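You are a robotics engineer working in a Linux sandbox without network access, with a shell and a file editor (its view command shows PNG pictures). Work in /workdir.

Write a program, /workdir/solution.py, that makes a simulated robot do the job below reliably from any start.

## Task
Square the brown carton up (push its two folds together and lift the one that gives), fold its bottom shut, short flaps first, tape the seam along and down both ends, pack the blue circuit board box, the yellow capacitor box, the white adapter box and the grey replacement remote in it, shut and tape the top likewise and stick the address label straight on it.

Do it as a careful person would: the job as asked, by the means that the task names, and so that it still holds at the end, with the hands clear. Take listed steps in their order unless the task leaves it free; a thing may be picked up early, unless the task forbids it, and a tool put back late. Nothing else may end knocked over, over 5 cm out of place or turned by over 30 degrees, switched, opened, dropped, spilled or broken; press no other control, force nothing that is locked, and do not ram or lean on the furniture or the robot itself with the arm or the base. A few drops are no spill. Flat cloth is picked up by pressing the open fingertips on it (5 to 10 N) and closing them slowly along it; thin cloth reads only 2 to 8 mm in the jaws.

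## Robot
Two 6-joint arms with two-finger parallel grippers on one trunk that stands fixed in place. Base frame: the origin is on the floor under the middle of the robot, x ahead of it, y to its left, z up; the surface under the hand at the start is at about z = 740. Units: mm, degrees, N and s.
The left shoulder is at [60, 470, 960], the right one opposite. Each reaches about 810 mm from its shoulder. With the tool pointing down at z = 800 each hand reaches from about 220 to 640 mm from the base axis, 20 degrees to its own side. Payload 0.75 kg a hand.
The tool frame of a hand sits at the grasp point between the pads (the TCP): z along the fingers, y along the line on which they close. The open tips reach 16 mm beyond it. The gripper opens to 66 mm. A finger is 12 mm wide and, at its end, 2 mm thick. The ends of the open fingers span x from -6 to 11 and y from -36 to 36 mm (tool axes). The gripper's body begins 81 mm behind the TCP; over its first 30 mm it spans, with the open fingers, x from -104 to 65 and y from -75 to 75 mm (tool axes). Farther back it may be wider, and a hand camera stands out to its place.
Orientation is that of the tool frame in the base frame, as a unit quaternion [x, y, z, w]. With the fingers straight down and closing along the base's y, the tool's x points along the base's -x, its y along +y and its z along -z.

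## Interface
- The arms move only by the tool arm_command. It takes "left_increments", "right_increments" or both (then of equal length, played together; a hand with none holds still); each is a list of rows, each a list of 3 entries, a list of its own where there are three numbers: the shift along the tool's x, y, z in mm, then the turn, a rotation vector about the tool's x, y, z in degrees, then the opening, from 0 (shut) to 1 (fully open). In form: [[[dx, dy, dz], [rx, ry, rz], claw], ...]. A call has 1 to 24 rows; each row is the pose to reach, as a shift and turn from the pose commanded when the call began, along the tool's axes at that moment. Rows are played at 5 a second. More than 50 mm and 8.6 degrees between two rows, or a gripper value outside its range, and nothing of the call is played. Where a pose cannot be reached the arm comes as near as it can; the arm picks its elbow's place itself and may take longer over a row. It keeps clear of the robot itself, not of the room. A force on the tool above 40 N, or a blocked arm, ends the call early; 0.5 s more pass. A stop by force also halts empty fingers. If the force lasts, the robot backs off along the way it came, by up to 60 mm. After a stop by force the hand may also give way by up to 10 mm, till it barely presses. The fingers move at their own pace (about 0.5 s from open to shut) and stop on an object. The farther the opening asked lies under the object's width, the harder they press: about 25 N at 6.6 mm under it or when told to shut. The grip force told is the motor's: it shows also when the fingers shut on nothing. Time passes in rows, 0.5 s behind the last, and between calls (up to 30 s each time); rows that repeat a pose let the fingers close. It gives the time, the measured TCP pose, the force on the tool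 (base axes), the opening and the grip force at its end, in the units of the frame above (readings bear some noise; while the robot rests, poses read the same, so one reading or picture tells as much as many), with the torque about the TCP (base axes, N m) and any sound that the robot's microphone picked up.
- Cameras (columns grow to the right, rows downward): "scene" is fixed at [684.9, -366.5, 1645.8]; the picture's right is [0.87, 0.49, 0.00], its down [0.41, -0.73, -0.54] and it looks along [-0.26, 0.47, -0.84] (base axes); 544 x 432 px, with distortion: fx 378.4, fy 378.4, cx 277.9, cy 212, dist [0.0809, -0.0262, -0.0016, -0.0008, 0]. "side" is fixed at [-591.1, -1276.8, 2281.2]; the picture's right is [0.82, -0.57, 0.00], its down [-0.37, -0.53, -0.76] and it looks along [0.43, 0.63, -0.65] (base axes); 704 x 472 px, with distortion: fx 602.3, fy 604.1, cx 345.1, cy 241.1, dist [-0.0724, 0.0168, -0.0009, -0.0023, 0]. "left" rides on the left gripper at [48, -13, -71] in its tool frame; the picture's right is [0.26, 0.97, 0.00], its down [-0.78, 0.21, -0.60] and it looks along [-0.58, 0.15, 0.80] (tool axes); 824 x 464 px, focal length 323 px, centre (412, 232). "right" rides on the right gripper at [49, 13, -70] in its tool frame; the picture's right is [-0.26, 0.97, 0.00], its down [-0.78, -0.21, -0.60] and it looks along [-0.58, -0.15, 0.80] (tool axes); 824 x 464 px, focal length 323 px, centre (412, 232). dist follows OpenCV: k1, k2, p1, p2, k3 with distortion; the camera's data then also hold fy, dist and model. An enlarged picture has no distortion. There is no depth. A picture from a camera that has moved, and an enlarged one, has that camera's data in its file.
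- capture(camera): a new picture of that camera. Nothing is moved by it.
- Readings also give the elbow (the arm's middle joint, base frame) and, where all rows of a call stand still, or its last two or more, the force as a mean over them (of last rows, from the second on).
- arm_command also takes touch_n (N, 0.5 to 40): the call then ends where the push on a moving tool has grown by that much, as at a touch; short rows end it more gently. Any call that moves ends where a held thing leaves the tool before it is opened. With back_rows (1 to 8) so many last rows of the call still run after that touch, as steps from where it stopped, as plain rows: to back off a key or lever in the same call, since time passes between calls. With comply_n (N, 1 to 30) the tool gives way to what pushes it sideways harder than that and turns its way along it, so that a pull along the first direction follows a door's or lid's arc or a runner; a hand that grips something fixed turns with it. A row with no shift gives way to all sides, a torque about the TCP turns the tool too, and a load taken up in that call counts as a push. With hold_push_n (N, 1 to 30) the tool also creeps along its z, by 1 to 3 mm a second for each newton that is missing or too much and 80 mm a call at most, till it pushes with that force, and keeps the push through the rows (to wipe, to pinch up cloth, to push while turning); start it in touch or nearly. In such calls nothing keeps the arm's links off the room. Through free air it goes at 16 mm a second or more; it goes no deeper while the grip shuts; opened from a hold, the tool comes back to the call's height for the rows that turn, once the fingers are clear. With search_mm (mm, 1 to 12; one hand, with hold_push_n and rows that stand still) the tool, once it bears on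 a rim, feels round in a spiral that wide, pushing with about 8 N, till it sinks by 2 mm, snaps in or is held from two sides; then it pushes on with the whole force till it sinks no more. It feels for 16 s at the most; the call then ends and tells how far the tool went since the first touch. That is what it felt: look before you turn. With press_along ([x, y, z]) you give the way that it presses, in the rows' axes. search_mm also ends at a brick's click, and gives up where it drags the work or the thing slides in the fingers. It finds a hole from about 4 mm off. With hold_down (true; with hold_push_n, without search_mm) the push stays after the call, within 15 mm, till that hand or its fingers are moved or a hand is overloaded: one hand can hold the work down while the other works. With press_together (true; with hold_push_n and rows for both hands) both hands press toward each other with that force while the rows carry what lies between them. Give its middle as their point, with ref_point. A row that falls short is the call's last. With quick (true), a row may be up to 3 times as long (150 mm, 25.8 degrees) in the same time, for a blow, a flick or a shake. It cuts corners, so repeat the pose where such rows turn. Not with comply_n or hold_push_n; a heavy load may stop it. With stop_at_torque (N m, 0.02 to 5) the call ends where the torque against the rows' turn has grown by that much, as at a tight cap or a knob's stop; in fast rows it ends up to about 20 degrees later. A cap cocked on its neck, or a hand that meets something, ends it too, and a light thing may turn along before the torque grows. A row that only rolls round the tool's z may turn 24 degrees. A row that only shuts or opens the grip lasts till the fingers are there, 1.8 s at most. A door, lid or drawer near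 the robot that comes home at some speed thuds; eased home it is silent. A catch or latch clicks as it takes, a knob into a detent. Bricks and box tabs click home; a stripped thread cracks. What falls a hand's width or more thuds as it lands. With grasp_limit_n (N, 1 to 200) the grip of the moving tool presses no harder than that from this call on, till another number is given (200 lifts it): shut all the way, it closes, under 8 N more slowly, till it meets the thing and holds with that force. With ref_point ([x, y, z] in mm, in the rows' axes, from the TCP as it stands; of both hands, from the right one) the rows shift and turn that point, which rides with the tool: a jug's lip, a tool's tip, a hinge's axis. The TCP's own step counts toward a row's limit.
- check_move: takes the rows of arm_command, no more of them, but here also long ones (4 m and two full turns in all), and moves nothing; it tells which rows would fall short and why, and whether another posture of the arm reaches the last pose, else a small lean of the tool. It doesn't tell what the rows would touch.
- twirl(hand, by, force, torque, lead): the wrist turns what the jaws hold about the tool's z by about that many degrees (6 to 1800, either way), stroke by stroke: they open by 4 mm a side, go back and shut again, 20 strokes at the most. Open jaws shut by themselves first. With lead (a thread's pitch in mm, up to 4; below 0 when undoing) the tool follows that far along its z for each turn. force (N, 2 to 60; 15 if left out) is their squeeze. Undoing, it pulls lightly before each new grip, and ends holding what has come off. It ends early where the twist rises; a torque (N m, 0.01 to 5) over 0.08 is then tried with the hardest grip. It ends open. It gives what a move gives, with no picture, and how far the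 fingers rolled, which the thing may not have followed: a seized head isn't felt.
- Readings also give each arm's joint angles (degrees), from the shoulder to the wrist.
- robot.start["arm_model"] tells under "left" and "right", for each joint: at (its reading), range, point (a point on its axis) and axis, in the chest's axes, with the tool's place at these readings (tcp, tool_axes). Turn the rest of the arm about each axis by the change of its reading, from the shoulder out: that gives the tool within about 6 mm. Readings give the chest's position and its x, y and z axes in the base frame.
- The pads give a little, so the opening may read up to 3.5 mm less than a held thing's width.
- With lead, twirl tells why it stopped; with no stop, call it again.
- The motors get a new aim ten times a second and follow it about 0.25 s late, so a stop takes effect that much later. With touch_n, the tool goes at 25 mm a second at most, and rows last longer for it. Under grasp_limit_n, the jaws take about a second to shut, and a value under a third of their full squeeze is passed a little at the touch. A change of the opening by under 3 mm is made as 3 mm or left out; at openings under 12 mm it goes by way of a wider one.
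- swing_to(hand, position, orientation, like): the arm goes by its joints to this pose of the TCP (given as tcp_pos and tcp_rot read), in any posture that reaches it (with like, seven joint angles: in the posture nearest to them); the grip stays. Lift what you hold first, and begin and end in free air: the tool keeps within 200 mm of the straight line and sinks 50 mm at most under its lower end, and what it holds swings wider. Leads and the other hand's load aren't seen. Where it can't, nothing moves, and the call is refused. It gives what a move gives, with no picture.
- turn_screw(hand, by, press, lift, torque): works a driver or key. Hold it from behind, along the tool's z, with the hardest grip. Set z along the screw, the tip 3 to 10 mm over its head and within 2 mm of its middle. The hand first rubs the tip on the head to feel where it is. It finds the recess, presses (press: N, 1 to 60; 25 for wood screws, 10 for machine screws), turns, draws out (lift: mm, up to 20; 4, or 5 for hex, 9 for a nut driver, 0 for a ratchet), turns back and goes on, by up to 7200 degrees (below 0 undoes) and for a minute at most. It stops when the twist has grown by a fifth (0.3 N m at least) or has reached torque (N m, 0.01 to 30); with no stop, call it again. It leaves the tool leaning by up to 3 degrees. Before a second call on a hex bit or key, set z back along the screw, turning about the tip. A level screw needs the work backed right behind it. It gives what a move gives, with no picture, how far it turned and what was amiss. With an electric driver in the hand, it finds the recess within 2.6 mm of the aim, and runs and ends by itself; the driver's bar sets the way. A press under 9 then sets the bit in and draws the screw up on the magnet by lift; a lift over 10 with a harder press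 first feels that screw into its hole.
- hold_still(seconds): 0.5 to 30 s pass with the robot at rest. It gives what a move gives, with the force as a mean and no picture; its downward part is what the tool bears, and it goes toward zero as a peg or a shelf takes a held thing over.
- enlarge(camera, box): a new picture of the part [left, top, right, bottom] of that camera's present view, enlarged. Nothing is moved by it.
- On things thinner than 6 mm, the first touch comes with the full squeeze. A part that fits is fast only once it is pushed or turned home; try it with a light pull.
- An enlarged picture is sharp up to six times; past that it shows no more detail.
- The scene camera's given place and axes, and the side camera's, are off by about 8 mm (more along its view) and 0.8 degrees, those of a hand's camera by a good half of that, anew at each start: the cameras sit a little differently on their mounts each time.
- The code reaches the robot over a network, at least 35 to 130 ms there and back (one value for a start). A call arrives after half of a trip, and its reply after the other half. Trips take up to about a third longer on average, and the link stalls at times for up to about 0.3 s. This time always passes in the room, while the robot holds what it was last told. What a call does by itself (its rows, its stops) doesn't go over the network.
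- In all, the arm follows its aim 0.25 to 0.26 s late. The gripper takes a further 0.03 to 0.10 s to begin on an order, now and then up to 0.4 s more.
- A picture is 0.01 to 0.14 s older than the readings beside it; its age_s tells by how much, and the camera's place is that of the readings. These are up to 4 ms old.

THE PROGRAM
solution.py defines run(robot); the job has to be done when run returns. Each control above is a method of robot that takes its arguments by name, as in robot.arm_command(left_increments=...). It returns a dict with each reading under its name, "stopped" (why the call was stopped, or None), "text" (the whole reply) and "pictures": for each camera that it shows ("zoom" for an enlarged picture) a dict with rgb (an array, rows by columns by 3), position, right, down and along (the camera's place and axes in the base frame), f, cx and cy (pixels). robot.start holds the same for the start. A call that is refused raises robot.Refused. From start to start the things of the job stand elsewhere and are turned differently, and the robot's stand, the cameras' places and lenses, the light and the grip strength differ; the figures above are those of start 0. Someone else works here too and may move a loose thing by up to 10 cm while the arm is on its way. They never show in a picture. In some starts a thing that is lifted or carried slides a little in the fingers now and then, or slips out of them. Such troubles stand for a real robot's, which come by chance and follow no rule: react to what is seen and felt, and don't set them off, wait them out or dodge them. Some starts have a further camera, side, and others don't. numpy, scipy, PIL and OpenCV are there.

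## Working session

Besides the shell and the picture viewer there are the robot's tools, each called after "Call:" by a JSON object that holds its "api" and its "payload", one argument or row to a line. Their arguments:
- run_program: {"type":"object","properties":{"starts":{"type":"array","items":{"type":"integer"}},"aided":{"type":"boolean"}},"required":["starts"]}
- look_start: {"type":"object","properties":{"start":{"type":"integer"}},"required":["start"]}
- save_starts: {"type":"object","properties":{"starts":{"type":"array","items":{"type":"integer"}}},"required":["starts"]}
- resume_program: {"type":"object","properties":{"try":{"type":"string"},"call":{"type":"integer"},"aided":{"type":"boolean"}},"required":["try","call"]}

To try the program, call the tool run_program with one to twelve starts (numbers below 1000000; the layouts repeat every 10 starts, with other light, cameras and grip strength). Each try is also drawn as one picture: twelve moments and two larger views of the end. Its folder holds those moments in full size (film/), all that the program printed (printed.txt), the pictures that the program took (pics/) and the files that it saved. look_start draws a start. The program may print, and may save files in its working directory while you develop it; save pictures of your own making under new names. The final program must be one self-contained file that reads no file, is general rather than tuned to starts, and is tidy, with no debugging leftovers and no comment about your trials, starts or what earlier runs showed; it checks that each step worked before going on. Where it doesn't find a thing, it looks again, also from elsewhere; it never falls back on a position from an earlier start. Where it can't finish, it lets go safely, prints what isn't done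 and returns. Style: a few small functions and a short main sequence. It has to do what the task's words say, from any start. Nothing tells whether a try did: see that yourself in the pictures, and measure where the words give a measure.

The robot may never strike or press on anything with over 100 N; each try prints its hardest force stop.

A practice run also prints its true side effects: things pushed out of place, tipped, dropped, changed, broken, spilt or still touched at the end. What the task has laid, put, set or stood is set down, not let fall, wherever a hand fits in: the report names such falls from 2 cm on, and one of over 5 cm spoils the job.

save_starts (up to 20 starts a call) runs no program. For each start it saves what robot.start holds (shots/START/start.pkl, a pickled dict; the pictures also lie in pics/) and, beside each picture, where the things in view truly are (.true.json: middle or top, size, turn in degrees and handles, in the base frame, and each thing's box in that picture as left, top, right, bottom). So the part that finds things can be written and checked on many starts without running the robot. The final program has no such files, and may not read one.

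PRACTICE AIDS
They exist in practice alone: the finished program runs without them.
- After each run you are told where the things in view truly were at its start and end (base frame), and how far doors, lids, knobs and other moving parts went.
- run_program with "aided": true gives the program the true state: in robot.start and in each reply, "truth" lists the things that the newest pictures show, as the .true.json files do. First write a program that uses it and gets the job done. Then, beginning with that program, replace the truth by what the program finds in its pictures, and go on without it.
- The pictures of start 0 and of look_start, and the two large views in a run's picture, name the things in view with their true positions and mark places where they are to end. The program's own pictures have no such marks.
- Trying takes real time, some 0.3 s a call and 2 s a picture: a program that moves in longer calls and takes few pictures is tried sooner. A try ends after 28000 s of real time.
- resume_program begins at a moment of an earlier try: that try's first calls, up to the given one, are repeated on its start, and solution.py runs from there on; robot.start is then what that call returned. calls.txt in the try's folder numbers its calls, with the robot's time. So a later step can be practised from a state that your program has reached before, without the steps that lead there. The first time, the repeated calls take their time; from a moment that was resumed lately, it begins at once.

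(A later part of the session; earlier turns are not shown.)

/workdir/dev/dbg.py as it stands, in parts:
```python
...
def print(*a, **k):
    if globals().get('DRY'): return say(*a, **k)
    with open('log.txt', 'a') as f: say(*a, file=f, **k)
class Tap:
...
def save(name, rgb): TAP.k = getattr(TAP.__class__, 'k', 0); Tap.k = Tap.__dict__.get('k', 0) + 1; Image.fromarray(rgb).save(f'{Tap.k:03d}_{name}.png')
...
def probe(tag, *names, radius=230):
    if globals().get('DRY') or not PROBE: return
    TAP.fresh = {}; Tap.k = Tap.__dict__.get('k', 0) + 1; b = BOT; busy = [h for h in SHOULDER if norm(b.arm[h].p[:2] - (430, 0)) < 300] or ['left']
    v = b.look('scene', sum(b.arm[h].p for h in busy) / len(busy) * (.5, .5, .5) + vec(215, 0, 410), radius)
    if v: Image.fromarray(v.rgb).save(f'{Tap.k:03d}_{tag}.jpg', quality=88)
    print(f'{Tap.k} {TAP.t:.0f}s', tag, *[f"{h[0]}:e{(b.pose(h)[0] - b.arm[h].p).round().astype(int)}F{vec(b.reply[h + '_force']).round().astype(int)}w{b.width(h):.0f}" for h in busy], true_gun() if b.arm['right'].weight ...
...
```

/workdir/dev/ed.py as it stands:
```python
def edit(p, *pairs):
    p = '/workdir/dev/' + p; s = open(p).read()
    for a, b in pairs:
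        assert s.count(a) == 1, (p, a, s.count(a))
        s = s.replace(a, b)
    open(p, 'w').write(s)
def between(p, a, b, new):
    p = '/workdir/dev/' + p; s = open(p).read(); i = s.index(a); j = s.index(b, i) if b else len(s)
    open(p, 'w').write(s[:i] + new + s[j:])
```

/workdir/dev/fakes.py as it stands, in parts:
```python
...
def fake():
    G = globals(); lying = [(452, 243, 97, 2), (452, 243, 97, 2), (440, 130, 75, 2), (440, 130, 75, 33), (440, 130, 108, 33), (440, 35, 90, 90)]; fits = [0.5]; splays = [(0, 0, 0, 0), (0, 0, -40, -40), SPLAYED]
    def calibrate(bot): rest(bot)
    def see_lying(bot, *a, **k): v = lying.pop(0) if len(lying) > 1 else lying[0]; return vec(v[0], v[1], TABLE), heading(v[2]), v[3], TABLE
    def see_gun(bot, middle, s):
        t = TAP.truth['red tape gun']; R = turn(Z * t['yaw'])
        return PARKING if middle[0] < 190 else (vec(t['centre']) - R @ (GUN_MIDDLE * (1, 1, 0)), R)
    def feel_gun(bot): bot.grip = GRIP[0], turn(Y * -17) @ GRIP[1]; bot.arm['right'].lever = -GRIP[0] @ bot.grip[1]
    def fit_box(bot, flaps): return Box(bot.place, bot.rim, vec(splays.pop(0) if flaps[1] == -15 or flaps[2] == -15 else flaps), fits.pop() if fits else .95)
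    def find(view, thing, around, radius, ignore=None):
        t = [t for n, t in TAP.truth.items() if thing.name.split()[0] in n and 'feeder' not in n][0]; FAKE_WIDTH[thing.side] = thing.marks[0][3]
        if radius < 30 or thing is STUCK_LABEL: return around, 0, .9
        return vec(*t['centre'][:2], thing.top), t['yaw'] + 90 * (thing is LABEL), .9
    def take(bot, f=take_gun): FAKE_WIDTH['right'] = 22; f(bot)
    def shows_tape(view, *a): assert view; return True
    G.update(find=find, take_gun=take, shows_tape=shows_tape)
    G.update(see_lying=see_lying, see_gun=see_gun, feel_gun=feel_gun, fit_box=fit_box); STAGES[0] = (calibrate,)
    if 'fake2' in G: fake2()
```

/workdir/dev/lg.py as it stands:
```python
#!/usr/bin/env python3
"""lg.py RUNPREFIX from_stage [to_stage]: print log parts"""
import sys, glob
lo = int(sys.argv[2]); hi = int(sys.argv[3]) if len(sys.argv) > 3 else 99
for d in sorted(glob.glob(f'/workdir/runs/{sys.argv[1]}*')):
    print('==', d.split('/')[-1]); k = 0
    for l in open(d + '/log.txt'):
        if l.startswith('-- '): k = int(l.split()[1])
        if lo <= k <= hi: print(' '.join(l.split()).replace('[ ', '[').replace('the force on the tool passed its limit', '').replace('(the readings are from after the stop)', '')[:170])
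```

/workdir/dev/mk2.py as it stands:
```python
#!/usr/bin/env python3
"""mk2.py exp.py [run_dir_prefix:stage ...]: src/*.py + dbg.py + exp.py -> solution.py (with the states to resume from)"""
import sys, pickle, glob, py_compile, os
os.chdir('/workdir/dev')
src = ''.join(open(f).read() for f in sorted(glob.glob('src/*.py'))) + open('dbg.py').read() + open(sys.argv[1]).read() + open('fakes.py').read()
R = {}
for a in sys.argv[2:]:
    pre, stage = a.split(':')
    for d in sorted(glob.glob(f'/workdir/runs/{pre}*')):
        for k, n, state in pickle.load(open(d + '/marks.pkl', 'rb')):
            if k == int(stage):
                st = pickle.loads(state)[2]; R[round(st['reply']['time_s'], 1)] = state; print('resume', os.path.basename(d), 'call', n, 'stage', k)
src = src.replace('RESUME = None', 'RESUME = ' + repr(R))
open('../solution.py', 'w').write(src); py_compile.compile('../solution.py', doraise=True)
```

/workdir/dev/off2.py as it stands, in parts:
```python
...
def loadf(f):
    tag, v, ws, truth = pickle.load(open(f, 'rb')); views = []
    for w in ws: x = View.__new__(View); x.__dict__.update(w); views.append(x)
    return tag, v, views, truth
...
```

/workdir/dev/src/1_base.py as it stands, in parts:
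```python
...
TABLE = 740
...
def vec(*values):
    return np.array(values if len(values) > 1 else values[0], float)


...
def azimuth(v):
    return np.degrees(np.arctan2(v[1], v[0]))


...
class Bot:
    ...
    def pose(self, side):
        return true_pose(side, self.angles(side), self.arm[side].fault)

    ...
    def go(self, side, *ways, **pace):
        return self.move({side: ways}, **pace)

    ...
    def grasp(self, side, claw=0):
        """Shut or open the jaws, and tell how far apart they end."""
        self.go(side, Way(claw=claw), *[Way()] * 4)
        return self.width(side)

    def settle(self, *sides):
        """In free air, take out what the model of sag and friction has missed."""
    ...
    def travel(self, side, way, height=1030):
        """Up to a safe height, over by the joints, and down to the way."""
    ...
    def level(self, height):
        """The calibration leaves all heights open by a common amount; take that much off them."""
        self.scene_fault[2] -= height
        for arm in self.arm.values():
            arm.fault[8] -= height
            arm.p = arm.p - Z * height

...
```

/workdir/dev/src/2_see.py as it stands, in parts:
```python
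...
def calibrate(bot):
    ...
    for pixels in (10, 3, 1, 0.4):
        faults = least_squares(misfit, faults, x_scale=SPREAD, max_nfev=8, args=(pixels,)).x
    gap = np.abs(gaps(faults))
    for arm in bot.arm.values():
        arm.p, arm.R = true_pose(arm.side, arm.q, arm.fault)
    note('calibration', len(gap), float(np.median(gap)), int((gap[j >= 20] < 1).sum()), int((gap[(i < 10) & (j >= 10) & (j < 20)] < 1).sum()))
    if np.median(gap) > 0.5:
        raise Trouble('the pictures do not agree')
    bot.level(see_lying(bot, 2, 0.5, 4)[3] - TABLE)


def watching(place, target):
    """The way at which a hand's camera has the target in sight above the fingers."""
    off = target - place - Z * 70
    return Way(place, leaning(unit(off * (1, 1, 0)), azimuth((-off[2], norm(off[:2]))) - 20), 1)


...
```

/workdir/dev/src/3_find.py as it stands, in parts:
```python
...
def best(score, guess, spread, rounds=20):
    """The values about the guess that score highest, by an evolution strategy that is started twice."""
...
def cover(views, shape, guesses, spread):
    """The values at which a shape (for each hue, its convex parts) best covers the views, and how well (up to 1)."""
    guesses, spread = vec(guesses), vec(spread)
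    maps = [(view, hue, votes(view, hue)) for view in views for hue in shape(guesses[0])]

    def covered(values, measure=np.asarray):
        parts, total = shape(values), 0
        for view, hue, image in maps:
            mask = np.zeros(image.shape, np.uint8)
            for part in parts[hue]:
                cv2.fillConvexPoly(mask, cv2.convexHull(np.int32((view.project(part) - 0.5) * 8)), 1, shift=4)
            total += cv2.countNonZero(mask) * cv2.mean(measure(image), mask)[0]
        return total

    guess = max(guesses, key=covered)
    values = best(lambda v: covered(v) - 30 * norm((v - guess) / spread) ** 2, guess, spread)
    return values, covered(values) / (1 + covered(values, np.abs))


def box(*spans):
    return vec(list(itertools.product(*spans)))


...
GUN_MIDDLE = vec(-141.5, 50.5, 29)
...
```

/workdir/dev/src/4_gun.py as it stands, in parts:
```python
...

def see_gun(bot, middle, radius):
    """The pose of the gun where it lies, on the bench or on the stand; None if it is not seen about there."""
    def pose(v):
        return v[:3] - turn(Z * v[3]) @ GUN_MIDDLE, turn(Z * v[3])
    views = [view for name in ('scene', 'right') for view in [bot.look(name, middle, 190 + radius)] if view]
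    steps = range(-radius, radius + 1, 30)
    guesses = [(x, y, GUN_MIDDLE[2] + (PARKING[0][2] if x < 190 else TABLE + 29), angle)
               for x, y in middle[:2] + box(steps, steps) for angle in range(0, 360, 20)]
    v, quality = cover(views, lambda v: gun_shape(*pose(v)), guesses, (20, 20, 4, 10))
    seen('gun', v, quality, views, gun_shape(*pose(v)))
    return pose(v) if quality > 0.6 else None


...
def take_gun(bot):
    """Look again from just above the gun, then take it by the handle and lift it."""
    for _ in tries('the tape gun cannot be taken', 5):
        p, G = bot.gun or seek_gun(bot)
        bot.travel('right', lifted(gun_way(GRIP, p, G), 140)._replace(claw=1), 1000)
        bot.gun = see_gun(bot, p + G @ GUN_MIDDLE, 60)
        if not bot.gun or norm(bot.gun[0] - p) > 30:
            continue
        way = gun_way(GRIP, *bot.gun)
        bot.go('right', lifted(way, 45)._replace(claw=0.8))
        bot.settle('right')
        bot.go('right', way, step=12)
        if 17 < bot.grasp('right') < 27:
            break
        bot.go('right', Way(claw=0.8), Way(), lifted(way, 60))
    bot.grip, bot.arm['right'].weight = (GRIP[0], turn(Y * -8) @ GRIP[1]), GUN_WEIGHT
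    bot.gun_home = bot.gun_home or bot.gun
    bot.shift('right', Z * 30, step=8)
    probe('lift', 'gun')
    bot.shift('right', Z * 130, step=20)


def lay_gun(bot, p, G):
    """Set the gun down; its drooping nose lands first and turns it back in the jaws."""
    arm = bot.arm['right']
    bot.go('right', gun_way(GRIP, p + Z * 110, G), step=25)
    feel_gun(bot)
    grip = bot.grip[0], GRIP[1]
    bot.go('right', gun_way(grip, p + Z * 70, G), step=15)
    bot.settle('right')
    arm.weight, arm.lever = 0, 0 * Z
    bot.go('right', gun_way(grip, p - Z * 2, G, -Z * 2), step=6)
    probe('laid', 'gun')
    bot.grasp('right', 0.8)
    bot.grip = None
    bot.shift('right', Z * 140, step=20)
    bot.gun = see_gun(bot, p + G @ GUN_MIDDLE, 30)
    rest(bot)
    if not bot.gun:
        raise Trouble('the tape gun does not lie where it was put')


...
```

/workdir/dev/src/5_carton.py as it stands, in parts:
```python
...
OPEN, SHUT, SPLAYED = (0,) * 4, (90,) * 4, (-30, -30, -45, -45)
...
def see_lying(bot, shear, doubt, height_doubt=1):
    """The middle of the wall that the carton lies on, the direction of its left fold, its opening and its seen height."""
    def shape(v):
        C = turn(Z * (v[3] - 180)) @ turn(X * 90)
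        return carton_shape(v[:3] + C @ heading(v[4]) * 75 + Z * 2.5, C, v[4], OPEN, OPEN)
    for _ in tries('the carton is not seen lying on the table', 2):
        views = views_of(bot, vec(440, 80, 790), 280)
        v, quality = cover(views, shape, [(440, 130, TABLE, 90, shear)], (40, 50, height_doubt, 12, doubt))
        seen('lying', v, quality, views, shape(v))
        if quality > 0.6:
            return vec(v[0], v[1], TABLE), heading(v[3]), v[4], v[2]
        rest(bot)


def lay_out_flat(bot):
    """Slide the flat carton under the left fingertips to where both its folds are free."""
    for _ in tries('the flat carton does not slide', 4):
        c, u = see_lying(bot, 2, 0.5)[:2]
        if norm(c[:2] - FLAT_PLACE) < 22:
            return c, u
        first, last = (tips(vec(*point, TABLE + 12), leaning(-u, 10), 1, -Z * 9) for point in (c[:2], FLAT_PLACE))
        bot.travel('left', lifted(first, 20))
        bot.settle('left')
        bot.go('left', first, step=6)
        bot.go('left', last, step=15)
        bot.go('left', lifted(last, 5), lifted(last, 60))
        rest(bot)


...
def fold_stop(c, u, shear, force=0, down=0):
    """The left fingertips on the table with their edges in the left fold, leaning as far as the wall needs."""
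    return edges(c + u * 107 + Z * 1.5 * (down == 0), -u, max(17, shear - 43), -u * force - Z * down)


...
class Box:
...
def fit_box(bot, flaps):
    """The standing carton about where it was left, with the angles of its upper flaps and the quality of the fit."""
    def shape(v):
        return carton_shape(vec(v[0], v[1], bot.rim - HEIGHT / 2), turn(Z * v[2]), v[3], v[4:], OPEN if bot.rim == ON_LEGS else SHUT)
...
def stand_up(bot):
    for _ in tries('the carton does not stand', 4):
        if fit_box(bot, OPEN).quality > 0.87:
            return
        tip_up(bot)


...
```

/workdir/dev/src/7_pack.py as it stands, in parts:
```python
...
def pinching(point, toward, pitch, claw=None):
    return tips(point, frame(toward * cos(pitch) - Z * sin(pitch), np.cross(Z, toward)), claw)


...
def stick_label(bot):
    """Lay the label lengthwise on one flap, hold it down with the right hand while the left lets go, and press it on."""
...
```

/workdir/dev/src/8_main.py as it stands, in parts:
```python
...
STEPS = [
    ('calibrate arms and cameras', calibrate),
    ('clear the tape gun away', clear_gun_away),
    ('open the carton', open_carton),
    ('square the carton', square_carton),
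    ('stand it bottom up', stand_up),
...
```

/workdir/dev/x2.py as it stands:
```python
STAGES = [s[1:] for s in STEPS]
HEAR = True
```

```bash
cd /workdir/runs; for d in 06[0-8]*; do awk -v d=$d '/^-- /{k=$3} k=="stand_up" && / box \[/{print d, $0}' $d/log.txt | tr -s ' ' | sed 's/\[ /[/g' | cut -c1-130; done; for s in 1 3 7 9; do /workdir/dev/lg.py 068_start$s 3 3 | cut -c1-150; done
```

```text
068_start0 20 421s box [437.6 4.6 -1.3 90. 47.3 18.4 -92. 67.3] q0.81 3 | c[453 38 742]y-91t0 w93
068_start0 25 466s box [404.6 -58.6 -23.1 90.7 0.7 1.2 1.8 1.2] q0.95 3 | c[377 -128 866]y-23t90 w89
068_start1 20 408s box [448.5 55.1 3.4 90.1 44.8 9.9 76.8 75.3] q0.88 3 | c[449 43 742]y-90t0 w93
068_start3 20 411s box [444. 48.6 2.6 92.4 40.5 10.7 77.7 76.3] q0.88 3 | c[441 34 742]y-90t0 w90
068_start4 113 1283s box [431.2 51.2 -5.2 91.2 47.6 3.5 79.1 82.7] q0.85 3 | c[439 46 742]y-91t0 w93
068_start4 118 1326s box [398.5 -53.2 -23.4 89.7 7. 16.1 5.3 21.6] q0.93 3 | c[364 -117 866]y-23t90 w89
068_start7 20 409s box [449.7 43.8 -1.7 86.3 51.6 0.4 80.3 77.8] q0.89 3 | c[446 33 742]y-90t0 w93
068_start9 20 418s box [436.3 31.2 0.6 90.3 43.2 -1.7 78.6 -111.5] q0.89 3 | c[448 29 742]y-91t0 w92
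== 068_start1
-- 3 square_carton
15 279s lying [449.5 131.7 740.2 107.4 28.3] q0.97 3 | c[443 137 742]y-73t0 w27
STOP 301.4 stopped in row 4 (left hand):  at 40 N ; the commanded
16 307s 88 l:e[6 -4 12]F[3 6 2]w53 r:e[-7 3 -4]F[-10 -13 -1]w66 w96
17 308s 90 l:e[5 -4 11]F[2 6 1]w53 r:e[-8 7 3]F[1 -2 15]w66 w98
18 314s 135 l:e[0 3 6]F[2 -1 -4]w53 r:e[1 -3 7]F[-11 -14 17]w65 c[447 34 742]y-90t0 w135
19 408s lying [454.3 44.7 741.3 88.3 90.4] q0.96 3 | c[449 43 742]y-90t0 w93
== 068_start3
-- 3 square_carton
15 282s lying [452.9 141.2 739.6 96.7 29.1] q0.96 3 | c[446 140 742]y-83t0 w28
16 310s 88 l:e[4 -4 3]F[2 8 5]w53 r:e[-6 2 -7]F[-9 -13 0]w66 w94
17 311s 90 l:e[5 -4 3]F[2 7 3]w53 r:e[-5 3 5]F[-2 -12 24]w66 w95
18 317s 135 l:e[1 0 -4]F[1 -1 -5]w53 r:e[1 -3 5]F[-7 -12 19]w65 c[441 30 742]y-89t0 w135
19 411s lying [448.4 37.1 741.5 89.6 88.9] q0.96 3 | c[441 34 742]y-90t0 w90
== 068_start7
-- 3 square_carton
15 280s lying [450.6 134.9 740.4 97.6 29.3] q0.97 3 | c[448 138 742]y-82t0 w28
16 307s 88 l:e[0 -1 3]F[2 6 5]w53 r:e[-4 1 -3]F[-7 -10 1]w66 c[437 32 748]y-90t1 w92
17 309s 90 l:e[0 -1 2]F[1 6 3]w53 r:e[-4 4 5]F[1 -8 24]w66 c[436 31 745]y-90t2 w94
18 314s 135 l:e[0 1 -2]F[1 -1 -5]w53 r:e[3 -6 5]F[-11 -15 21]w65 c[446 28 742]y-90t0 w135
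19 409s lying [447.1 36.9 741.5 88.6 90.6] q0.95 3 | c[446 33 742]y-90t0 w93
== 068_start9
-- 3 square_carton
15 287s lying [453.8 133.7 740.3 92.7 28.1] q0.97 3 | c[457 135 742]y-87t0 w28
16 315s 88 l:e[-1 -5 3]F[2 4 0]w53 r:e[-7 2 -9]F[-8 -12 0]w66 c[440 26 745]y-91t2 w93
17 317s 90 l:e[0 -4 2]F[0 7 2]w53 r:e[-4 2 4]F[2 -10 28]w66 c[440 27 745]y-91t2 w94
18 323s 135 l:e[2 0 1]F[4 -1 -2]w53 r:e[2 -6 4]F[-10 -14 20]w65 c[448 25 742]y-91t0 w135
19 418s lying [444.1 33.9 740.8 88.1 89.8] q0.95 3 | c[448 29 742]y-91t0 w92
```

```bash
cd /workdir/dev; cp -r src src_068; cat > /tmp/e.py <<'E'
exec(open('/workdir/dev/ed.py').read())
edit('src/3_find.py', ("""    guess = max(guesses, key=covered)
    values = best(lambda v: covered(v) - 30 * norm((v - guess) / spread) ** 2, guess, spread)
""", """    values = max((best(lambda v: covered(v) - 30 * norm((v - guess) / spread) ** 2, guess, spread)
                  for guess in sorted(guesses, key=covered)[-3:]), key=covered)
"""))
edit('src/5_carton.py', ("""        v, quality = cover(views, shape, [(440, 130, TABLE, 90, shear)], (40, 50, height_doubt, 12, doubt))
""", """        guesses = box(range(320, 561, 40), range(-40, 321, 40), [TABLE], (70, 90, 110), [shear])
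        v, quality = cover(views, shape, guesses, (20, 20, height_doubt, 8, doubt))
"""), ("""        if fit_box(bot, OPEN).quality > 0.87:
            return
""", """        box = fit_box(bot, OPEN)
        if box.quality > 0.8 and max(abs(box.flaps)) < 45:
            return
"""), ("Z * 1.5 * (down == 0)", "Z * 4 * (down == 0)"))
edit('src/4_gun.py', ("def see_gun(bot, middle, radius):", "def see_gun(bot, middle, radius, angles=range(0, 360, 20)):"),
 ("for angle in range(0, 360, 20)]", "for angle in angles]"),
 ("see_gun(bot, p + G @ GUN_MIDDLE, 60)", "see_gun(bot, p + G @ GUN_MIDDLE, 60, [azimuth(G[:, 0])])"),
 ("see_gun(bot, p + G @ GUN_MIDDLE, 30)", "see_gun(bot, p + G @ GUN_MIDDLE, 30, [azimuth(G[:, 0])])"))
E
python3 /tmp/e.py; cat > t1.py <<'E'
exec(open('/workdir/dev/off2.py').read())
import time
class B: pass
for d in sorted(glob.glob('/workdir/runs/06[078]*')):
    fs = sorted(glob.glob(d + '/*_lying.pkl'))[:1]
    for f in fs:
        tag, v0, views, truth = loadf(f); t = time.time()
        views_of = lambda *a: views; Q = []; seen = lambda tag, v, q, *a: Q.append((v, q))
        see_lying(None, 2, 0.5, 4); c = truth.get('brown carton', {})
        print(d[-10:], v0, Q[0][0], round(Q[0][1], 2), c.get('centre'), c.get('yaw'), f'{time.time() - t:.0f}s', flush=True)
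E
python3 t1.py
```

```text
060_start0 [378.67 175.42 740.46 109.01   2.25] [378.41 175.84 740.53 109.02   2.2 ] 0.98 None None 5s
060_start2 [511.82 225.73 741.51  68.57   2.17] [511.95 225.88 741.41  68.52   2.12] 0.98 None None 5s
060_start5 [491.91 216.69 736.56  94.19   2.13] [491.89 216.75 736.53  94.18   2.05] 0.98 None None 5s
060_start6 [520.83 226.73 740.01  84.91   2.21] [520.69 226.88 739.82  84.89   2.17] 0.98 [522.0, 225.0, 742.0] -96.0 5s
067_start0 [378.37 176.21 740.96 109.06   2.27] [378.34 176.39 741.05 109.07   2.2 ] 0.98 None None 5s
067_start1 [438.83 218.89 738.41 106.6    2.41] [438.7  218.56 738.74 106.63   2.32] 0.99 None None 5s
067_start2 [512.19 226.29 741.4   68.71   2.21] [512.26 226.46 741.42  68.73   2.18] 0.98 None None 5s
067_start6 [520.53 226.59 739.53  84.98   2.12] [520.74 226.73 739.24  84.95   2.13] 0.98 [522.0, 225.0, 742.0] -96.0 5s
067_start8 [407.4  222.44 737.21  89.76   2.19] [407.51 222.34 737.18  89.76   2.13] 0.99 None None 5s
068_start0 [392.41 136.99 743.63 108.95   1.95] [392.82 134.77 744.06 109.14   1.95] 0.94 [383.0, 173.0, 742.0] -71.0 5s
068_start1 [438.41 219.93 738.38 106.67   2.27] [438.47 220.2  738.23 106.62   2.28] 0.99 [434.0, 219.0, 742.0] -74.0 5s
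068_start3 [426.25 210.04 739.38  96.92   2.15] [426.34 210.21 739.29  96.9    2.17] 0.98 [421.0, 206.0, 742.0] -83.0 5s
068_start4 [354.66 131.89 746.6   96.71   1.88] [355.04 132.14 746.59  96.68   1.92] 0.82 [346.0, 217.0, 742.0] -85.0 5s
068_start5 [493.7  206.38 735.28  93.59   1.74] [493.36 206.37 735.91  93.63   1.7 ] 0.98 [492.0, 212.0, 742.0] -87.0 5s
068_start7 [453.48 245.25 740.62  97.02   2.23] [453.29 245.73 740.54  97.13   2.14] 0.99 [452.0, 243.0, 742.0] -83.0 5s
068_start9 [497.78 212.   741.24  90.58   1.98] [498.2  212.91 741.14  90.27   1.98] 0.98 [502.0, 215.0, 742.0] -90.0 5s
```

```bash
cd /workdir/dev; python3 - <<'E'
import cv2, numpy as np
ims=[cv2.imread(f'/workdir/runs/{r}/001_lying.jpg') for r in ('068_start0','068_start4','067_start0')]
w=max(i.shape[1] for i in ims); im=np.vstack([np.pad(i,((0,0),(0,w-i.shape[1]),(0,0))) for i in ims]); cv2.imwrite('/tmp/m.png', cv2.resize(im,None,fx=.8,fy=.8,interpolation=cv2.INTER_AREA))
E
./lg.py 068_start0 2 2 | head -5 | cut -c1-120
```

```text
== 068_start0
-- 2 open_carton
8 224s lying [379. 175.5 739.2 109.1 1.6] q0.98 3 | w2
9 224s lying [379.2 175.2 739.1 109.1 1.9] q0.98 3 | w2
10 243s lying [444.3 118.4 739.7 108.5 2. ] q0.95 3 | c[446 122 742]y-71t0 w2[ WARN:0@0.015] global loadsave.cpp:275 findDecoder imread_('/workdir/runs/067_start0/001_lying.jpg'): can't open/read file: check file path/integrity
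Traceback (most recent call last):
  File "<stdin>", line 3, in <module>
  File "<stdin>", line 3, in <genexpr>
AttributeError: 'NoneType' object has no attribute 'shape'
```

View /tmp/m.png

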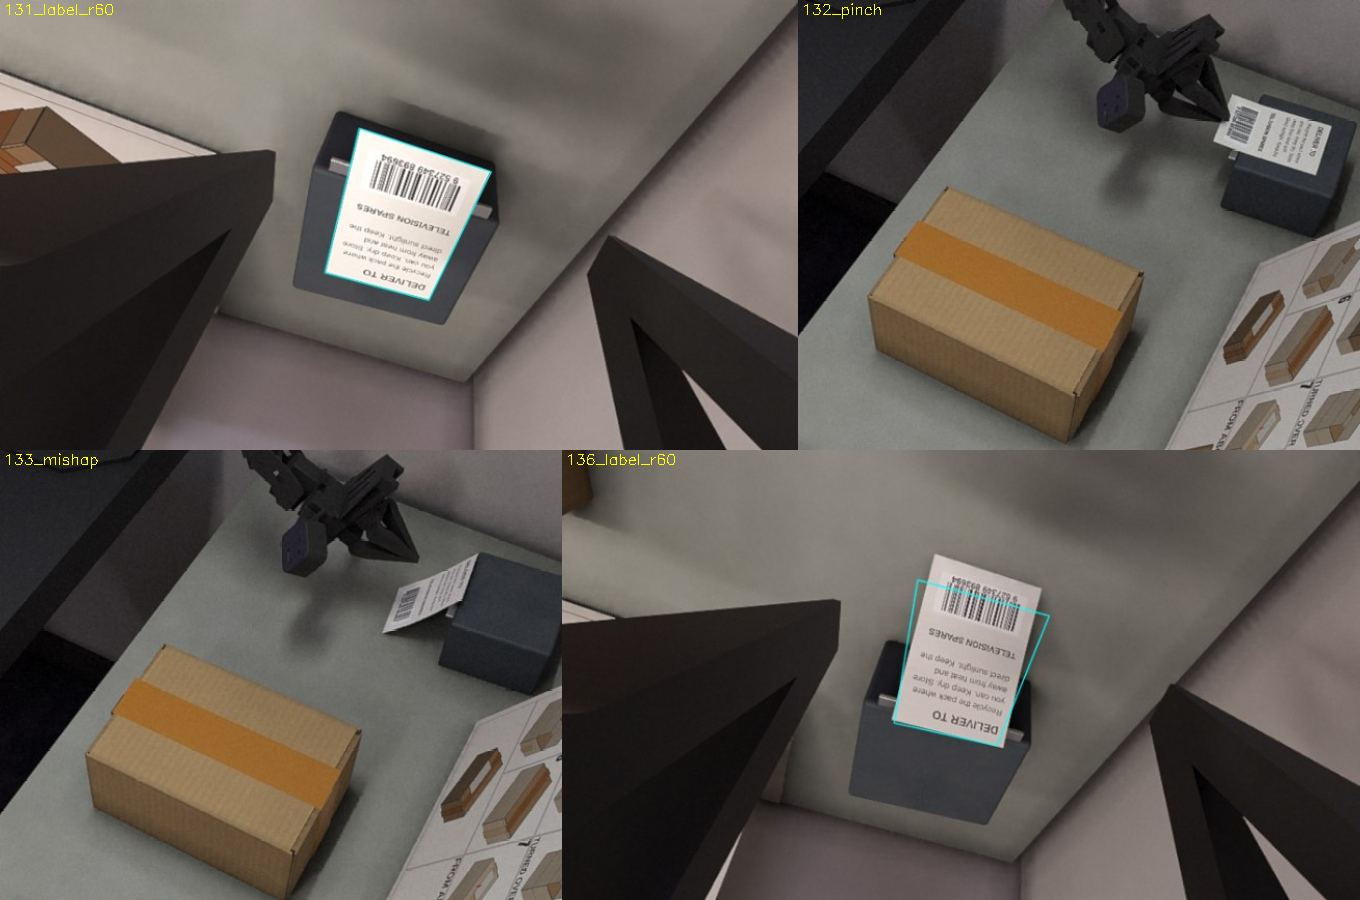

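```bash
cd /workdir/dev; python3 - <<'E'
import cv2, numpy as np
ims=[cv2.imread(f'/workdir/runs/{r}/001_lying.jpg') for r in ('068_start0','068_start4')]
w=max(i.shape[1] for i in ims); im=np.vstack([np.pad(i,((0,0),(0,w-i.shape[1]),(0,0))) for i in ims]); cv2.imwrite('/tmp/m.png', cv2.resize(im,None,fx=.75,fy=.75,interpolation=cv2.INTER_AREA))
E
```

```text
(no output)
```

View /tmp/m.png

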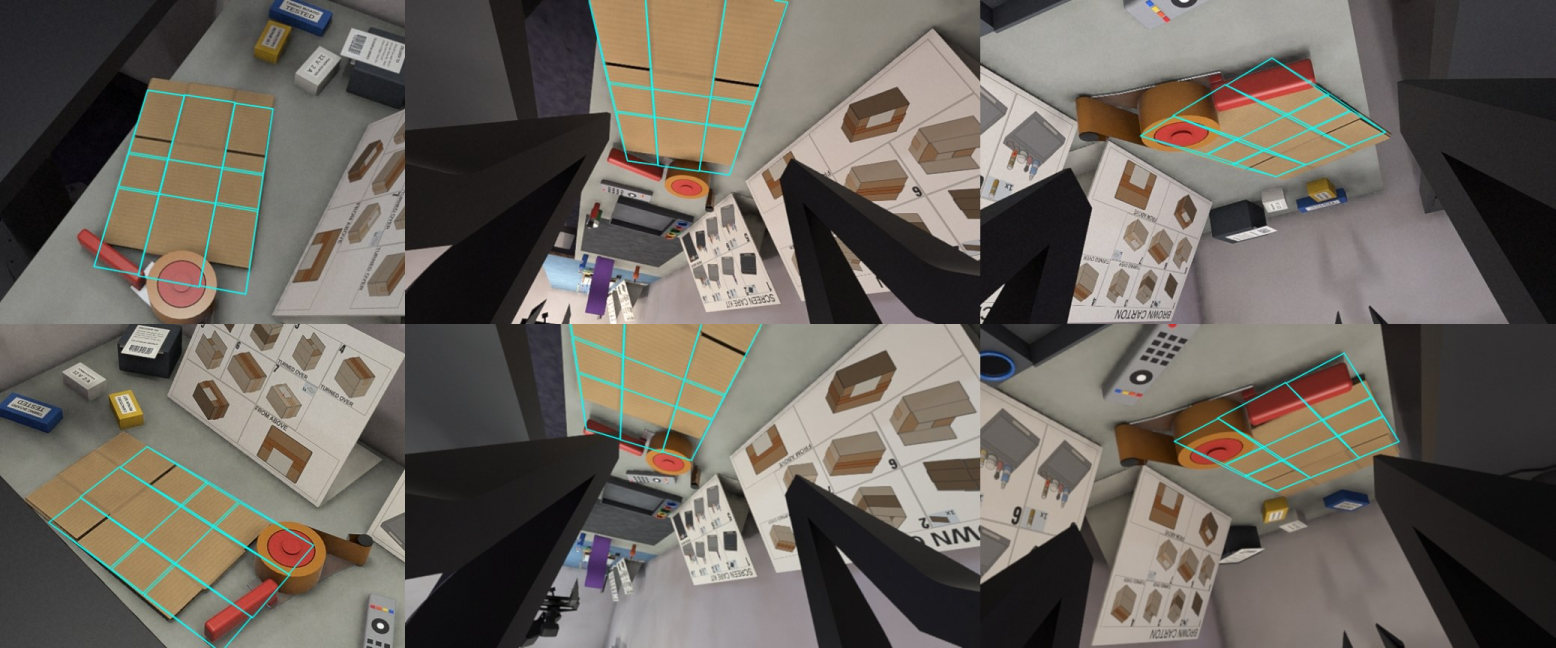

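```bash
cd /workdir/dev; cat > /tmp/e.py <<'E'
exec(open('/workdir/dev/ed.py').read())
edit('src/2_see.py', ("""    bot.level(see_lying(bot, 2, 0.5, 4)[3] - TABLE)
""", ""))
edit('src/5_carton.py', ("def lay_out_flat(bot):", '''def level_bench(bot):
    """The flat carton, with nothing of its colour beside it, tells the height of the bench."""
    bot.level(see_lying(bot, 2, 0.5, 4)[3] - TABLE)


def lay_out_flat(bot):'''))
edit('src/4_gun.py', ("bot.gun_home = bot.gun_home or bot.gun", "bot.gun_home = bot.gun_home or (vec(*bot.gun[0][:2], TABLE + 29), bot.gun[1])"))
edit('src/8_main.py', ("    ('open the carton', open_carton),", "    ('measure the height of the bench', level_bench),\n    ('open the carton', open_carton),"))
E
python3 /tmp/e.py; cat > t1.py <<'E'
exec(open('/workdir/dev/off2.py').read())
import time
Q = []; seen = lambda tag, v, q, *a: Q.append((v, q))
class B:
    def look(s, name, *a): return views[0] if name == 'scene' and len(views) > 1 else views[-1] if name == 'right' else None
for d in sorted(glob.glob('/workdir/runs/06[78]*')):
    for f in sorted(glob.glob(d + '/*_gun.pkl'))[:4]:
        tag, v0, views, truth = loadf(f); g = truth.get('red tape gun')
        if not g: continue
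        out = []
        for dx, dy in ((15, 15), (-45, 15)):
            see_gun(B(), vec(g['centre']) + (dx, dy, 0), 60, [g['yaw'] + 4]); out.append(f'{Q[-1][0] - (*g["centre"][:2], 0, g["yaw"])} {Q[-1][1]:.2f}')
        print(d[-10:], f[-11:-8], len(views), v0 - (*g["centre"][:2], 0, g["yaw"]), *out, flush=True)
E
timeout 550 python3 t1.py
```

```text
067_start0 001 2 [ -3.72  -0.53 800.71  -0.07] [ -3.63  -0.36 800.62  -0.01] 0.93 [ -3.63  -0.36 800.62  -0.01] 0.93
067_start0 002 2 [ -4.5   -0.87 798.23   0.27] [ -4.44  -0.79 797.93   0.3 ] 0.95 [ -4.44  -0.79 797.93   0.3 ] 0.95
067_start0 005 2 [ -5.     0.02 889.85   0.65] [ -4.82   0.01 890.07   0.62] 0.92 [ -4.82   0.01 890.07   0.62] 0.92
067_start0 027 2 [ -5.28   0.11 889.37   0.65] [ -5.32   0.16 889.27   0.7 ] 0.93 [ -5.32   0.16 889.27   0.7 ] 0.93
067_start1 001 2 [  4.91  -1.6  797.75  -0.48] [  5.01  -1.1  797.6   -0.4 ] 0.93 [  5.01  -1.1  797.6   -0.4 ] 0.93
067_start1 002 2 [  4.59  -2.03 797.75   0.15] [  4.75  -2.   797.7    0.13] 0.94 [  4.69  -2.07 797.84   0.12] 0.94
067_start1 005 2 [  2.44  -0.99 890.29   0.8 ] [  2.45  -0.93 890.19   0.82] 0.83 [  2.45  -0.99 890.22   0.79] 0.83
067_start1 031 2 [  3.66  -0.73 890.98   0.55] [  3.53  -0.81 891.16   0.56] 0.77 [  3.5   -0.83 891.25   0.55] 0.77
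067_start2 001 2 [  9.    -0.56 800.86  -0.38] [  9.18  -0.55 800.84  -0.31] 0.92 [  8.79  -1.14 801.2   -0.42] 0.92
067_start2 002 2 [  8.09  -0.94 799.06   0.2 ] [  8.1   -0.83 798.52   0.28] 0.94 [  8.1   -0.83 798.52   0.28] 0.94
067_start2 005 2 [  6.55   0.43 889.33   0.24] [  6.51   0.37 889.33   0.23] 0.92 [  6.51   0.36 889.32   0.2 ] 0.92
067_start2 028 2 [  6.23   0.02 887.87   0.22] [  6.28   0.09 887.88   0.25] 0.91 [  6.28  -0.07 887.96   0.22] 0.91
067_start3 001 2 [  7.     1.28 800.02   0.14] [  7.21   1.39 799.97   0.14] 0.92 [  7.13   1.21 800.02   0.19] 0.92
067_start3 002 2 [  6.74   2.22 797.97   0.61] [  6.67   2.31 797.9    0.65] 0.94 [  6.67   2.31 797.9    0.65] 0.94
067_start6 001 2 [  1.11   3.8  799.15   0.22] [  1.41   3.98 798.9    0.2 ] 0.92 [  1.41   3.98 798.9    0.2 ] 0.92
067_start6 002 2 [  1.47   4.33 796.71   0.56] [  1.55   4.34 796.73   0.56] 0.94 [  1.55   4.34 796.73   0.56] 0.94
067_start6 005 2 [  0.04   0.91 889.36   0.95] [  0.11   0.94 889.3    0.94] 0.92 [  0.11   0.94 889.3    0.94] 0.92
067_start6 027 2 [ -0.12   1.04 889.16   0.98] [ -0.17   0.93 889.68   0.94] 0.90 [ -0.17   0.93 889.68   0.94] 0.90
067_start8 001 2 [ -2.41  -1.2  796.38  -0.64] [ -2.21  -1.25 796.61  -0.6 ] 0.92 [ -2.21  -1.25 796.61  -0.6 ] 0.92
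067_start8 002 2 [ -2.92  -1.13 795.28   0.03] [ -2.94  -1.04 795.41   0.13] 0.95 [ -2.94  -1.04 795.41   0.13] 0.95
067_start8 005 2 [ -3.46  -0.91 889.81   0.32] [ -3.51  -0.92 889.91   0.31] 0.92 [ -3.51  -0.92 889.91   0.31] 0.92
067_start8 028 2 [ -4.19  -1.05 892.59   0.32] [ -4.46  -1.17 893.04   0.3 ] 0.91 [ -4.46  -1.17 893.04   0.3 ] 0.91
068_start0 003 2 [ -4.61  -0.92 795.57   0.38] [ -4.73  -0.85 795.82   0.42] 0.94 [ -4.73  -0.85 795.82   0.42] 0.94
068_start0 007 2 [ -3.94  -0.32 886.52   0.6 ] [ -3.97  -0.32 886.51   0.61] 0.92 [ -3.97  -0.32 886.51   0.61] 0.92
068_start0 032 2 [ -4.37  -0.62 887.19   0.62] [ -4.3   -0.56 886.95   0.6 ] 0.91 [ -4.3   -0.56 886.95   0.6 ] 0.91
068_start1 003 2 [  4.06  -1.85 800.25   0.07] [  4.16  -1.83 800.45   0.08] 0.94 [  4.16  -1.83 800.45   0.08] 0.94
068_start1 007 2 [  3.18   0.01 892.31  -0.14] [  3.26  -0.07 892.49  -0.21] 0.87 [  3.26  -0.07 892.49  -0.21] 0.87
068_start3 003 2 [  6.28   2.13 798.17   0.67] [  6.27   2.15 798.19   0.71] 0.94 [  6.27   2.15 798.19   0.71] 0.94
068_start3 007 2 [  3.96   1.47 889.52   0.78] [  3.95   1.43 889.57   0.74] 0.87 [  3.95   1.41 889.49   0.77] 0.87
068_start4 003 2 [  2.61  -4.83 788.99   0.21] [  2.64  -4.73 789.05   0.26] 0.71 [  2.64  -4.73 789.05   0.26] 0.71
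068_start4 007 1 [  1.08  -1.69 884.3   -0.35] [  1.18  -1.57 884.16  -0.28] 0.89 [  1.18  -1.57 884.16  -0.28] 0.89
068_start4 125 1 [  1.12  -1.07 884.05  -0.29] [  1.03  -1.18 884.19  -0.31] 0.88 [  1.03  -1.18 884.19  -0.31] 0.88
068_start5 003 2 [ 32.39  53.34 799.17 255.17] [  1.83   0.88 800.12   0.84] 0.92 [  1.83   0.88 800.12   0.84] 0.92
068_start7 003 2 [  0.11   1.01 798.56  -0.  ] [  0.16   0.96 798.47  -0.08] 0.95 [  0.16   0.96 798.47  -0.08] 0.95
068_start7 007 2 [  0.05   0.56 889.52  -0.02] [  0.01   0.56 889.54   0.01] 0.83 [ -0.03   0.54 889.46   0.  ] 0.83
068_start9 003 2 [ -3.27   3.98 797.75   0.8 ] [ -3.29   3.99 797.72   0.8 ] 0.95 [ -3.37   4.   797.89   0.81] 0.95
068_start9 007 2 [ -4.11  -0.83 887.57   1.31] [ -4.22  -0.86 887.59   1.35] 0.84 [ -4.22  -0.86 887.59   1.35] 0.84
```

```bash
cd /workdir/dev; cat > /tmp/e.py <<'E'
exec(open('/workdir/dev/ed.py').read())
between('src/7_pack.py', "    bot.travel('left', pinching(end - along * 30", "    return askew", """    bot.travel('left', pinching(end - along * 25 + Z * 5, toward, 12, 0.5), 880)
    bot.settle('left')
    bot.go('left', pinching(end + along * 17, toward, 12), step=6)
    probe('open', 'label')
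    bot.grasp('left')
    probe('pinch', 'label')
    bot.go('left', pinching(end + along * 10 + Z * 6, toward, 12), step=3)
    probe('pull', 'label')
    bot.go('left', pinching(end - along * 20 + Z * 15, toward, 12), step=3)
    probe('pull', 'label')
    bot.go('left', pinching(end - along * 100 + Z * 50, toward, 12), pinching(end - along * 100 + Z * 150, toward, 15), step=10)
    probe('off', 'label')
""")
E
python3 /tmp/e.py; cat dry2.py; for s in 0 1 2 3 4 5 6 7 8 9; do :; done; ./mk2.py x2.py; time ./dry2.py 2>&1 | tail -30 | cut -c1-200
```

```text
#!/usr/bin/env python3
"""dry2.py: check reach etc. of ../solution.py on an ideal fake robot; vision is replaced by exp's FAKE hooks"""
import sys, os, pickle, json, glob, io, contextlib
os.makedirs('/tmp/dry', exist_ok=True); os.chdir('/tmp/dry')
S = {}; exec(open('/workdir/solution.py').read(), S); globals().update({k: v for k, v in S.items() if k[0] != '_'})
n = sys.argv[1] if len(sys.argv) > 1 else '3'
class Fake:
    Refused = KeyError
    def __init__(s):
        s.start = pickle.load(open(f'/workdir/shots/{n}/start.pkl', 'rb')); T = {}
        for f in glob.glob(f'/workdir/shots/{n}/pics/*.true.json'):
            for t in json.load(open(f))['things']: T[t['name']] = t
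        s.start['truth'] = list(T.values()); s.r = dict(s.start); s.k = 0; s.seen = set()
    def out(s, arms=()):
        for a in arms: s.r[a.side + '_joint angles'] = np.insert(a.q, 2, 0); s.r[a.side + '_width'] = S.get('FAKE_WIDTH', {}).get(a.side, 0) if a.claw == 0 else a.claw * 66
        s.r['stopped'] = None; s.r['text'] = ''; s.r['pictures'] = {**s.start['pictures'], 'zoom': s.start['pictures']['scene']}; return dict(s.r)
    def arm_command(s, **kw): s.k += 1; s.r['time_s'] += len(list(kw.values())[0]) * .2 + .6; return s.out(S['BOT'].arm.values())
    def capture(s, **kw): return s.out()
    enlarge = hold_still = swing_to = capture
order = Arm.order; worst = {}
def checked(self, p, R, claw, push, share):
    q = self.joints(p, R); w = p - R[:, 2] * 200 - SHOULDER[self.side]; d = norm(w); m = min((q - LOWEST)[[0, 1, 2, 3, 5]].min(), (HIGHEST - q).min())
    low = min((p + R @ vec(x, y, z))[2] for x, y, z in ((-104, 0, -97), (65, 0, -76), (0, 75, -90), (0, -75, -90)))
    bad = max(d - 578, (14 - q[4]), 4 - m, np.abs(q - self.q).max() - 30, 735 - low)
    if bad > 0:
        st = [f for f in traceback.extract_stack() if f.filename == '<string>' and f.name not in ('move', 'plan', 'press', 'go', 'both', 'shift', 'travel', '<listcomp>', 'run', 'order', 'trace_move', 'roll')]; key = (self.side, *[f'{f.name}:{f.lineno}' for f in st[-2:]])
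        if bad > worst.get(key, (0,))[0]: worst[key] = (bad, f'p={p.round()} reach {d:.0f} low {low:.0f} q={q.round()}')
    return order(self, p, R, claw, push, share)
Arm.order = checked; S['DRY'] = True
if 'fake' in S: S['fake']()
buf = io.StringIO()
with contextlib.redirect_stdout(buf): f = Fake(); S['run'](f)
for k, v in worst.items(): print(*k, v[1])
L = buf.getvalue(); i = max(L.find('TROUBLE'), L.find('Traceback'), L.find('File "')); print(L[i:][:900] if i >= 0 else '', 'dry done', f.k, 'calls', round(f.r['time_s']), 's')
File "<string>", line 1527, in run
  File "<string>", line 1406, in attempt
  File "<string>", line 705, in clear_gun_away
  File "<string>", line 1547, in take
  File "<string>", line 659, in take_gun
TypeError: fake.<locals>.see_gun() takes 3 positional arguments but 4 were given

 dry done 8 calls 24 s
real	0m0.636s
user	0m0.678s
sys	0m0.092s
```

```bash
cd /workdir/dev; sed -i 's/def see_gun(bot, middle, s):/def see_gun(bot, middle, *s):/; s/lying = \[(452, 243, 97, 2), /lying = [(452, 243, 97, 2), (452, 243, 97, 2), /' fakes.py; sed -i 's/vec(splays.pop(0) if flaps\[1\] == -15 or flaps\[2\] == -15 else flaps), fits.pop() if fits else .95)/vec(splays.pop(0) if flaps[1] == -15 or flaps[2] == -15 else flaps), fits.pop() if fits else .95)/' fakes.py; ./mk2.py x2.py; for s in 0 1 2 3 4 5 6 7 8 9; do echo -n "$s: "; ./dry2.py $s 2>&1 | tail -8 | cut -c1-200; done
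```

```text
0:  dry done 472 calls 1161 s
1:  dry done 475 calls 1178 s
2:  dry done 474 calls 1175 s
3:  dry done 471 calls 1159 s
4:  dry done 473 calls 1164 s
5: right calibrate:1536 rest:457 p=[278.  20. 988.] reach 586 low 1064 q=[66. 41. 41.  0. 99. 66.]
 dry done 475 calls 1179 s
6:  dry done 477 calls 1185 s
7:  dry done 471 calls 1158 s
8:  dry done 473 calls 1174 s
9:  dry done 473 calls 1173 s
```

```bash
cd /workdir/dev; cat > x4.py <<'E'
STAGES = [s[1:] for s in STEPS][1:]
HEAR = True
def probe(tag, *names, _p=probe, **k):
    _p(tag, *names, **k)
    if globals().get('DRY'): return
    c = BOT.pose('left')[0] + BOT.pose('left')[1][:, 2] * 50
    ims = [cv2.resize(v.rgb, (v.rgb.shape[1] * 432 // v.rgb.shape[0], 432)) for n, r in (('scene', 90), ('right', 90), ('left', 70)) for v in [BOT.look(n, c, r)] if v]
    Image.fromarray(np.hstack(ims)).save(f'{Tap.k:03d}_{tag}.jpg', quality=88)
def take_label(bot, _t=take_label):
    bot.travel('right', watching(vec(470, 40, 950), vec(560, 457, 815)))
    out = _t(bot)
    bot.travel('right', watching(vec(430, -200, 900), vec(430, 100, 850)))
    return out
def once(bot):
    bot.level(-2.6)
    try: stick_label(bot)
    except Trouble as e: print('END', e)
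_tries = tries
def tries(t, count=3): return _tries(t, 1 if 'label' in t else count)
STAGES[19] = (once,)
E
./mk2.py x4.py 068_start0:19
```

```text
resume 068_start0 call 831 stage 19
```

Call:
{"api": "resume_program", "payload": {
  "try": "068_start0",
  "call": 831,
  "aided": true
}}

```text
start 0: the program ran to its end; ended at 1921 s after 82 calls; force stops 0; side effects: none; picture: runs/069_start0/film.png
truly, at the start (base frame, mm): brown carton middle [383.0, 173.0, 742.0], turned -71.0 degrees; blue circuit board box middle [421.0, 536.0, 753.0], turned 1.0 degrees; brown carton inside top [341.0, 158.0, 818.0], turned -71.0 degrees; yellow capacitor box middle [404.0, 434.0, 755.0], turned -85.0 degrees; white adapter box middle [517.0, 406.0, 757.0], turned -98.0 degrees; grey replacement remote middle [389.0, -308.0, 749.0], turned -174.0 degrees; address label middle [603.0, 457.0, 815.0], turned -85.0 degrees; brown carton back bottom flap middle [348.0, 2.0, 751.0], turned to 0.0 degrees (shut 90.0, open 0.0); brown carton back wall middle [432.0, 31.0, 751.0], turned to 178.0 degrees (shut 90.0, open 0.0); brown carton front bottom flap middle [299.0, 144.0, 742.0], turned to 0.0 degrees (shut 90.0, open 0.0); brown carton left bottom flap middle [292.0, 178.0, 748.0], turned to 0.0 degrees (shut 90.0, open 0.0); brown carton left wall middle [372.0, 206.0, 748.0], turned to 2.0 degrees (shut 90.0, open 0.0); red tape gun middle [474.0, -123.0, 769.0], turned -7.0 degrees; brown carton back top flap middle [516.0, 60.0, 751.0], turned to 0.0 degrees (shut 90.0, open 0.0); brown carton left top flap middle [452.0, 233.0, 748.0], turned to 0.0 degrees (shut 90.0, open 0.0); label feeder middle [629.0, 460.0, 777.0], turned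 -85.0 degrees
truly, at the end (base frame, mm): brown carton middle [454.0, 45.0, 792.0], turned -180.0 degrees; blue circuit board box middle [451.0, 122.0, 756.0], turned -90.0 degrees; brown carton inside top [454.0, 122.0, 748.0], turned -180.0 degrees; yellow capacitor box middle [525.0, 124.0, 762.0], turned -89.0 degrees; white adapter box middle [379.0, 124.0, 764.0], turned -90.0 degrees; grey replacement remote middle [460.0, 114.0, 789.0], turned -180.0 degrees; address label middle [456.0, 92.0, 845.0], turned -90.0 degrees; brown carton back top flap middle [452.0, 161.0, 843.0], turned to 90.0 degrees (shut 90.0, open 0.0); green polish jar middle [322.0, -538.0, 769.0], turned -90.0 degrees; red screen brush middle [318.0, -478.0, 785.0], turned -90.0 degrees; brown carton right top flap middle [379.0, 122.0, 839.0], turned to 89.9 degrees (shut 90.0, open 0.0); brown carton back wall middle [452.0, 199.0, 792.0], turned to 90.6 degrees (shut 90.0, open 0.0); brown carton left top flap middle [527.0, 122.0, 839.0], turned to 89.9 degrees (shut 90.0, open 0.0); brown carton front top flap middle [454.0, 83.0, 843.0], turned to 90.2 degrees (shut 90.0, open 0.0); brown carton right wall middle [341.0, 121.0, 792.0], turned to 89.4 degrees (shut 90.0, open 0.0); brown carton back bottom flap middle [452.0, 161.0, 742.0], turned to 90.0 degrees (shut 90.0, open 0.0)
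truly, parts that move: brown carton back bottom flap turns from 90 (shut) to 0 (open) degrees: 0 at the start, -2.5 to 90.4 on the way, 90 at the end; brown carton back wall turns from 90 (shut) to 0 (open) degrees: 178 at the start, 45 to 178 on the way, 90.6 at the end; brown carton front bottom flap turns from 90 (shut) to 0 (open) degrees: 0 at the start, -1.4 to 90.4 on the way, 90 at the end; brown carton left bottom flap turns from 90 (shut) to 0 (open) degrees: 0 at the start, -0.5 to 142.4 on the way, 89.7 at the end; brown carton left wall turns from 90 (shut) to 0 (open) degrees: 2 at the start, 2 to 135 on the way, 89.4 at the end; brown carton back top flap turns from 90 (shut) to 0 (open) degrees: 0 at the start, -84.3 to 90.3 on the way, 90 at the end; brown carton left top flap turns from 90 (shut) to 0 (open) degrees: 0 at the start, -56.3 to 122.4 on the way, 89.9 at the end; brown carton front top flap turns from 90 (shut) to 0 (open) degrees: 0 at the start, -77.2 to 90.3 on the way, 90.2 at the end
```

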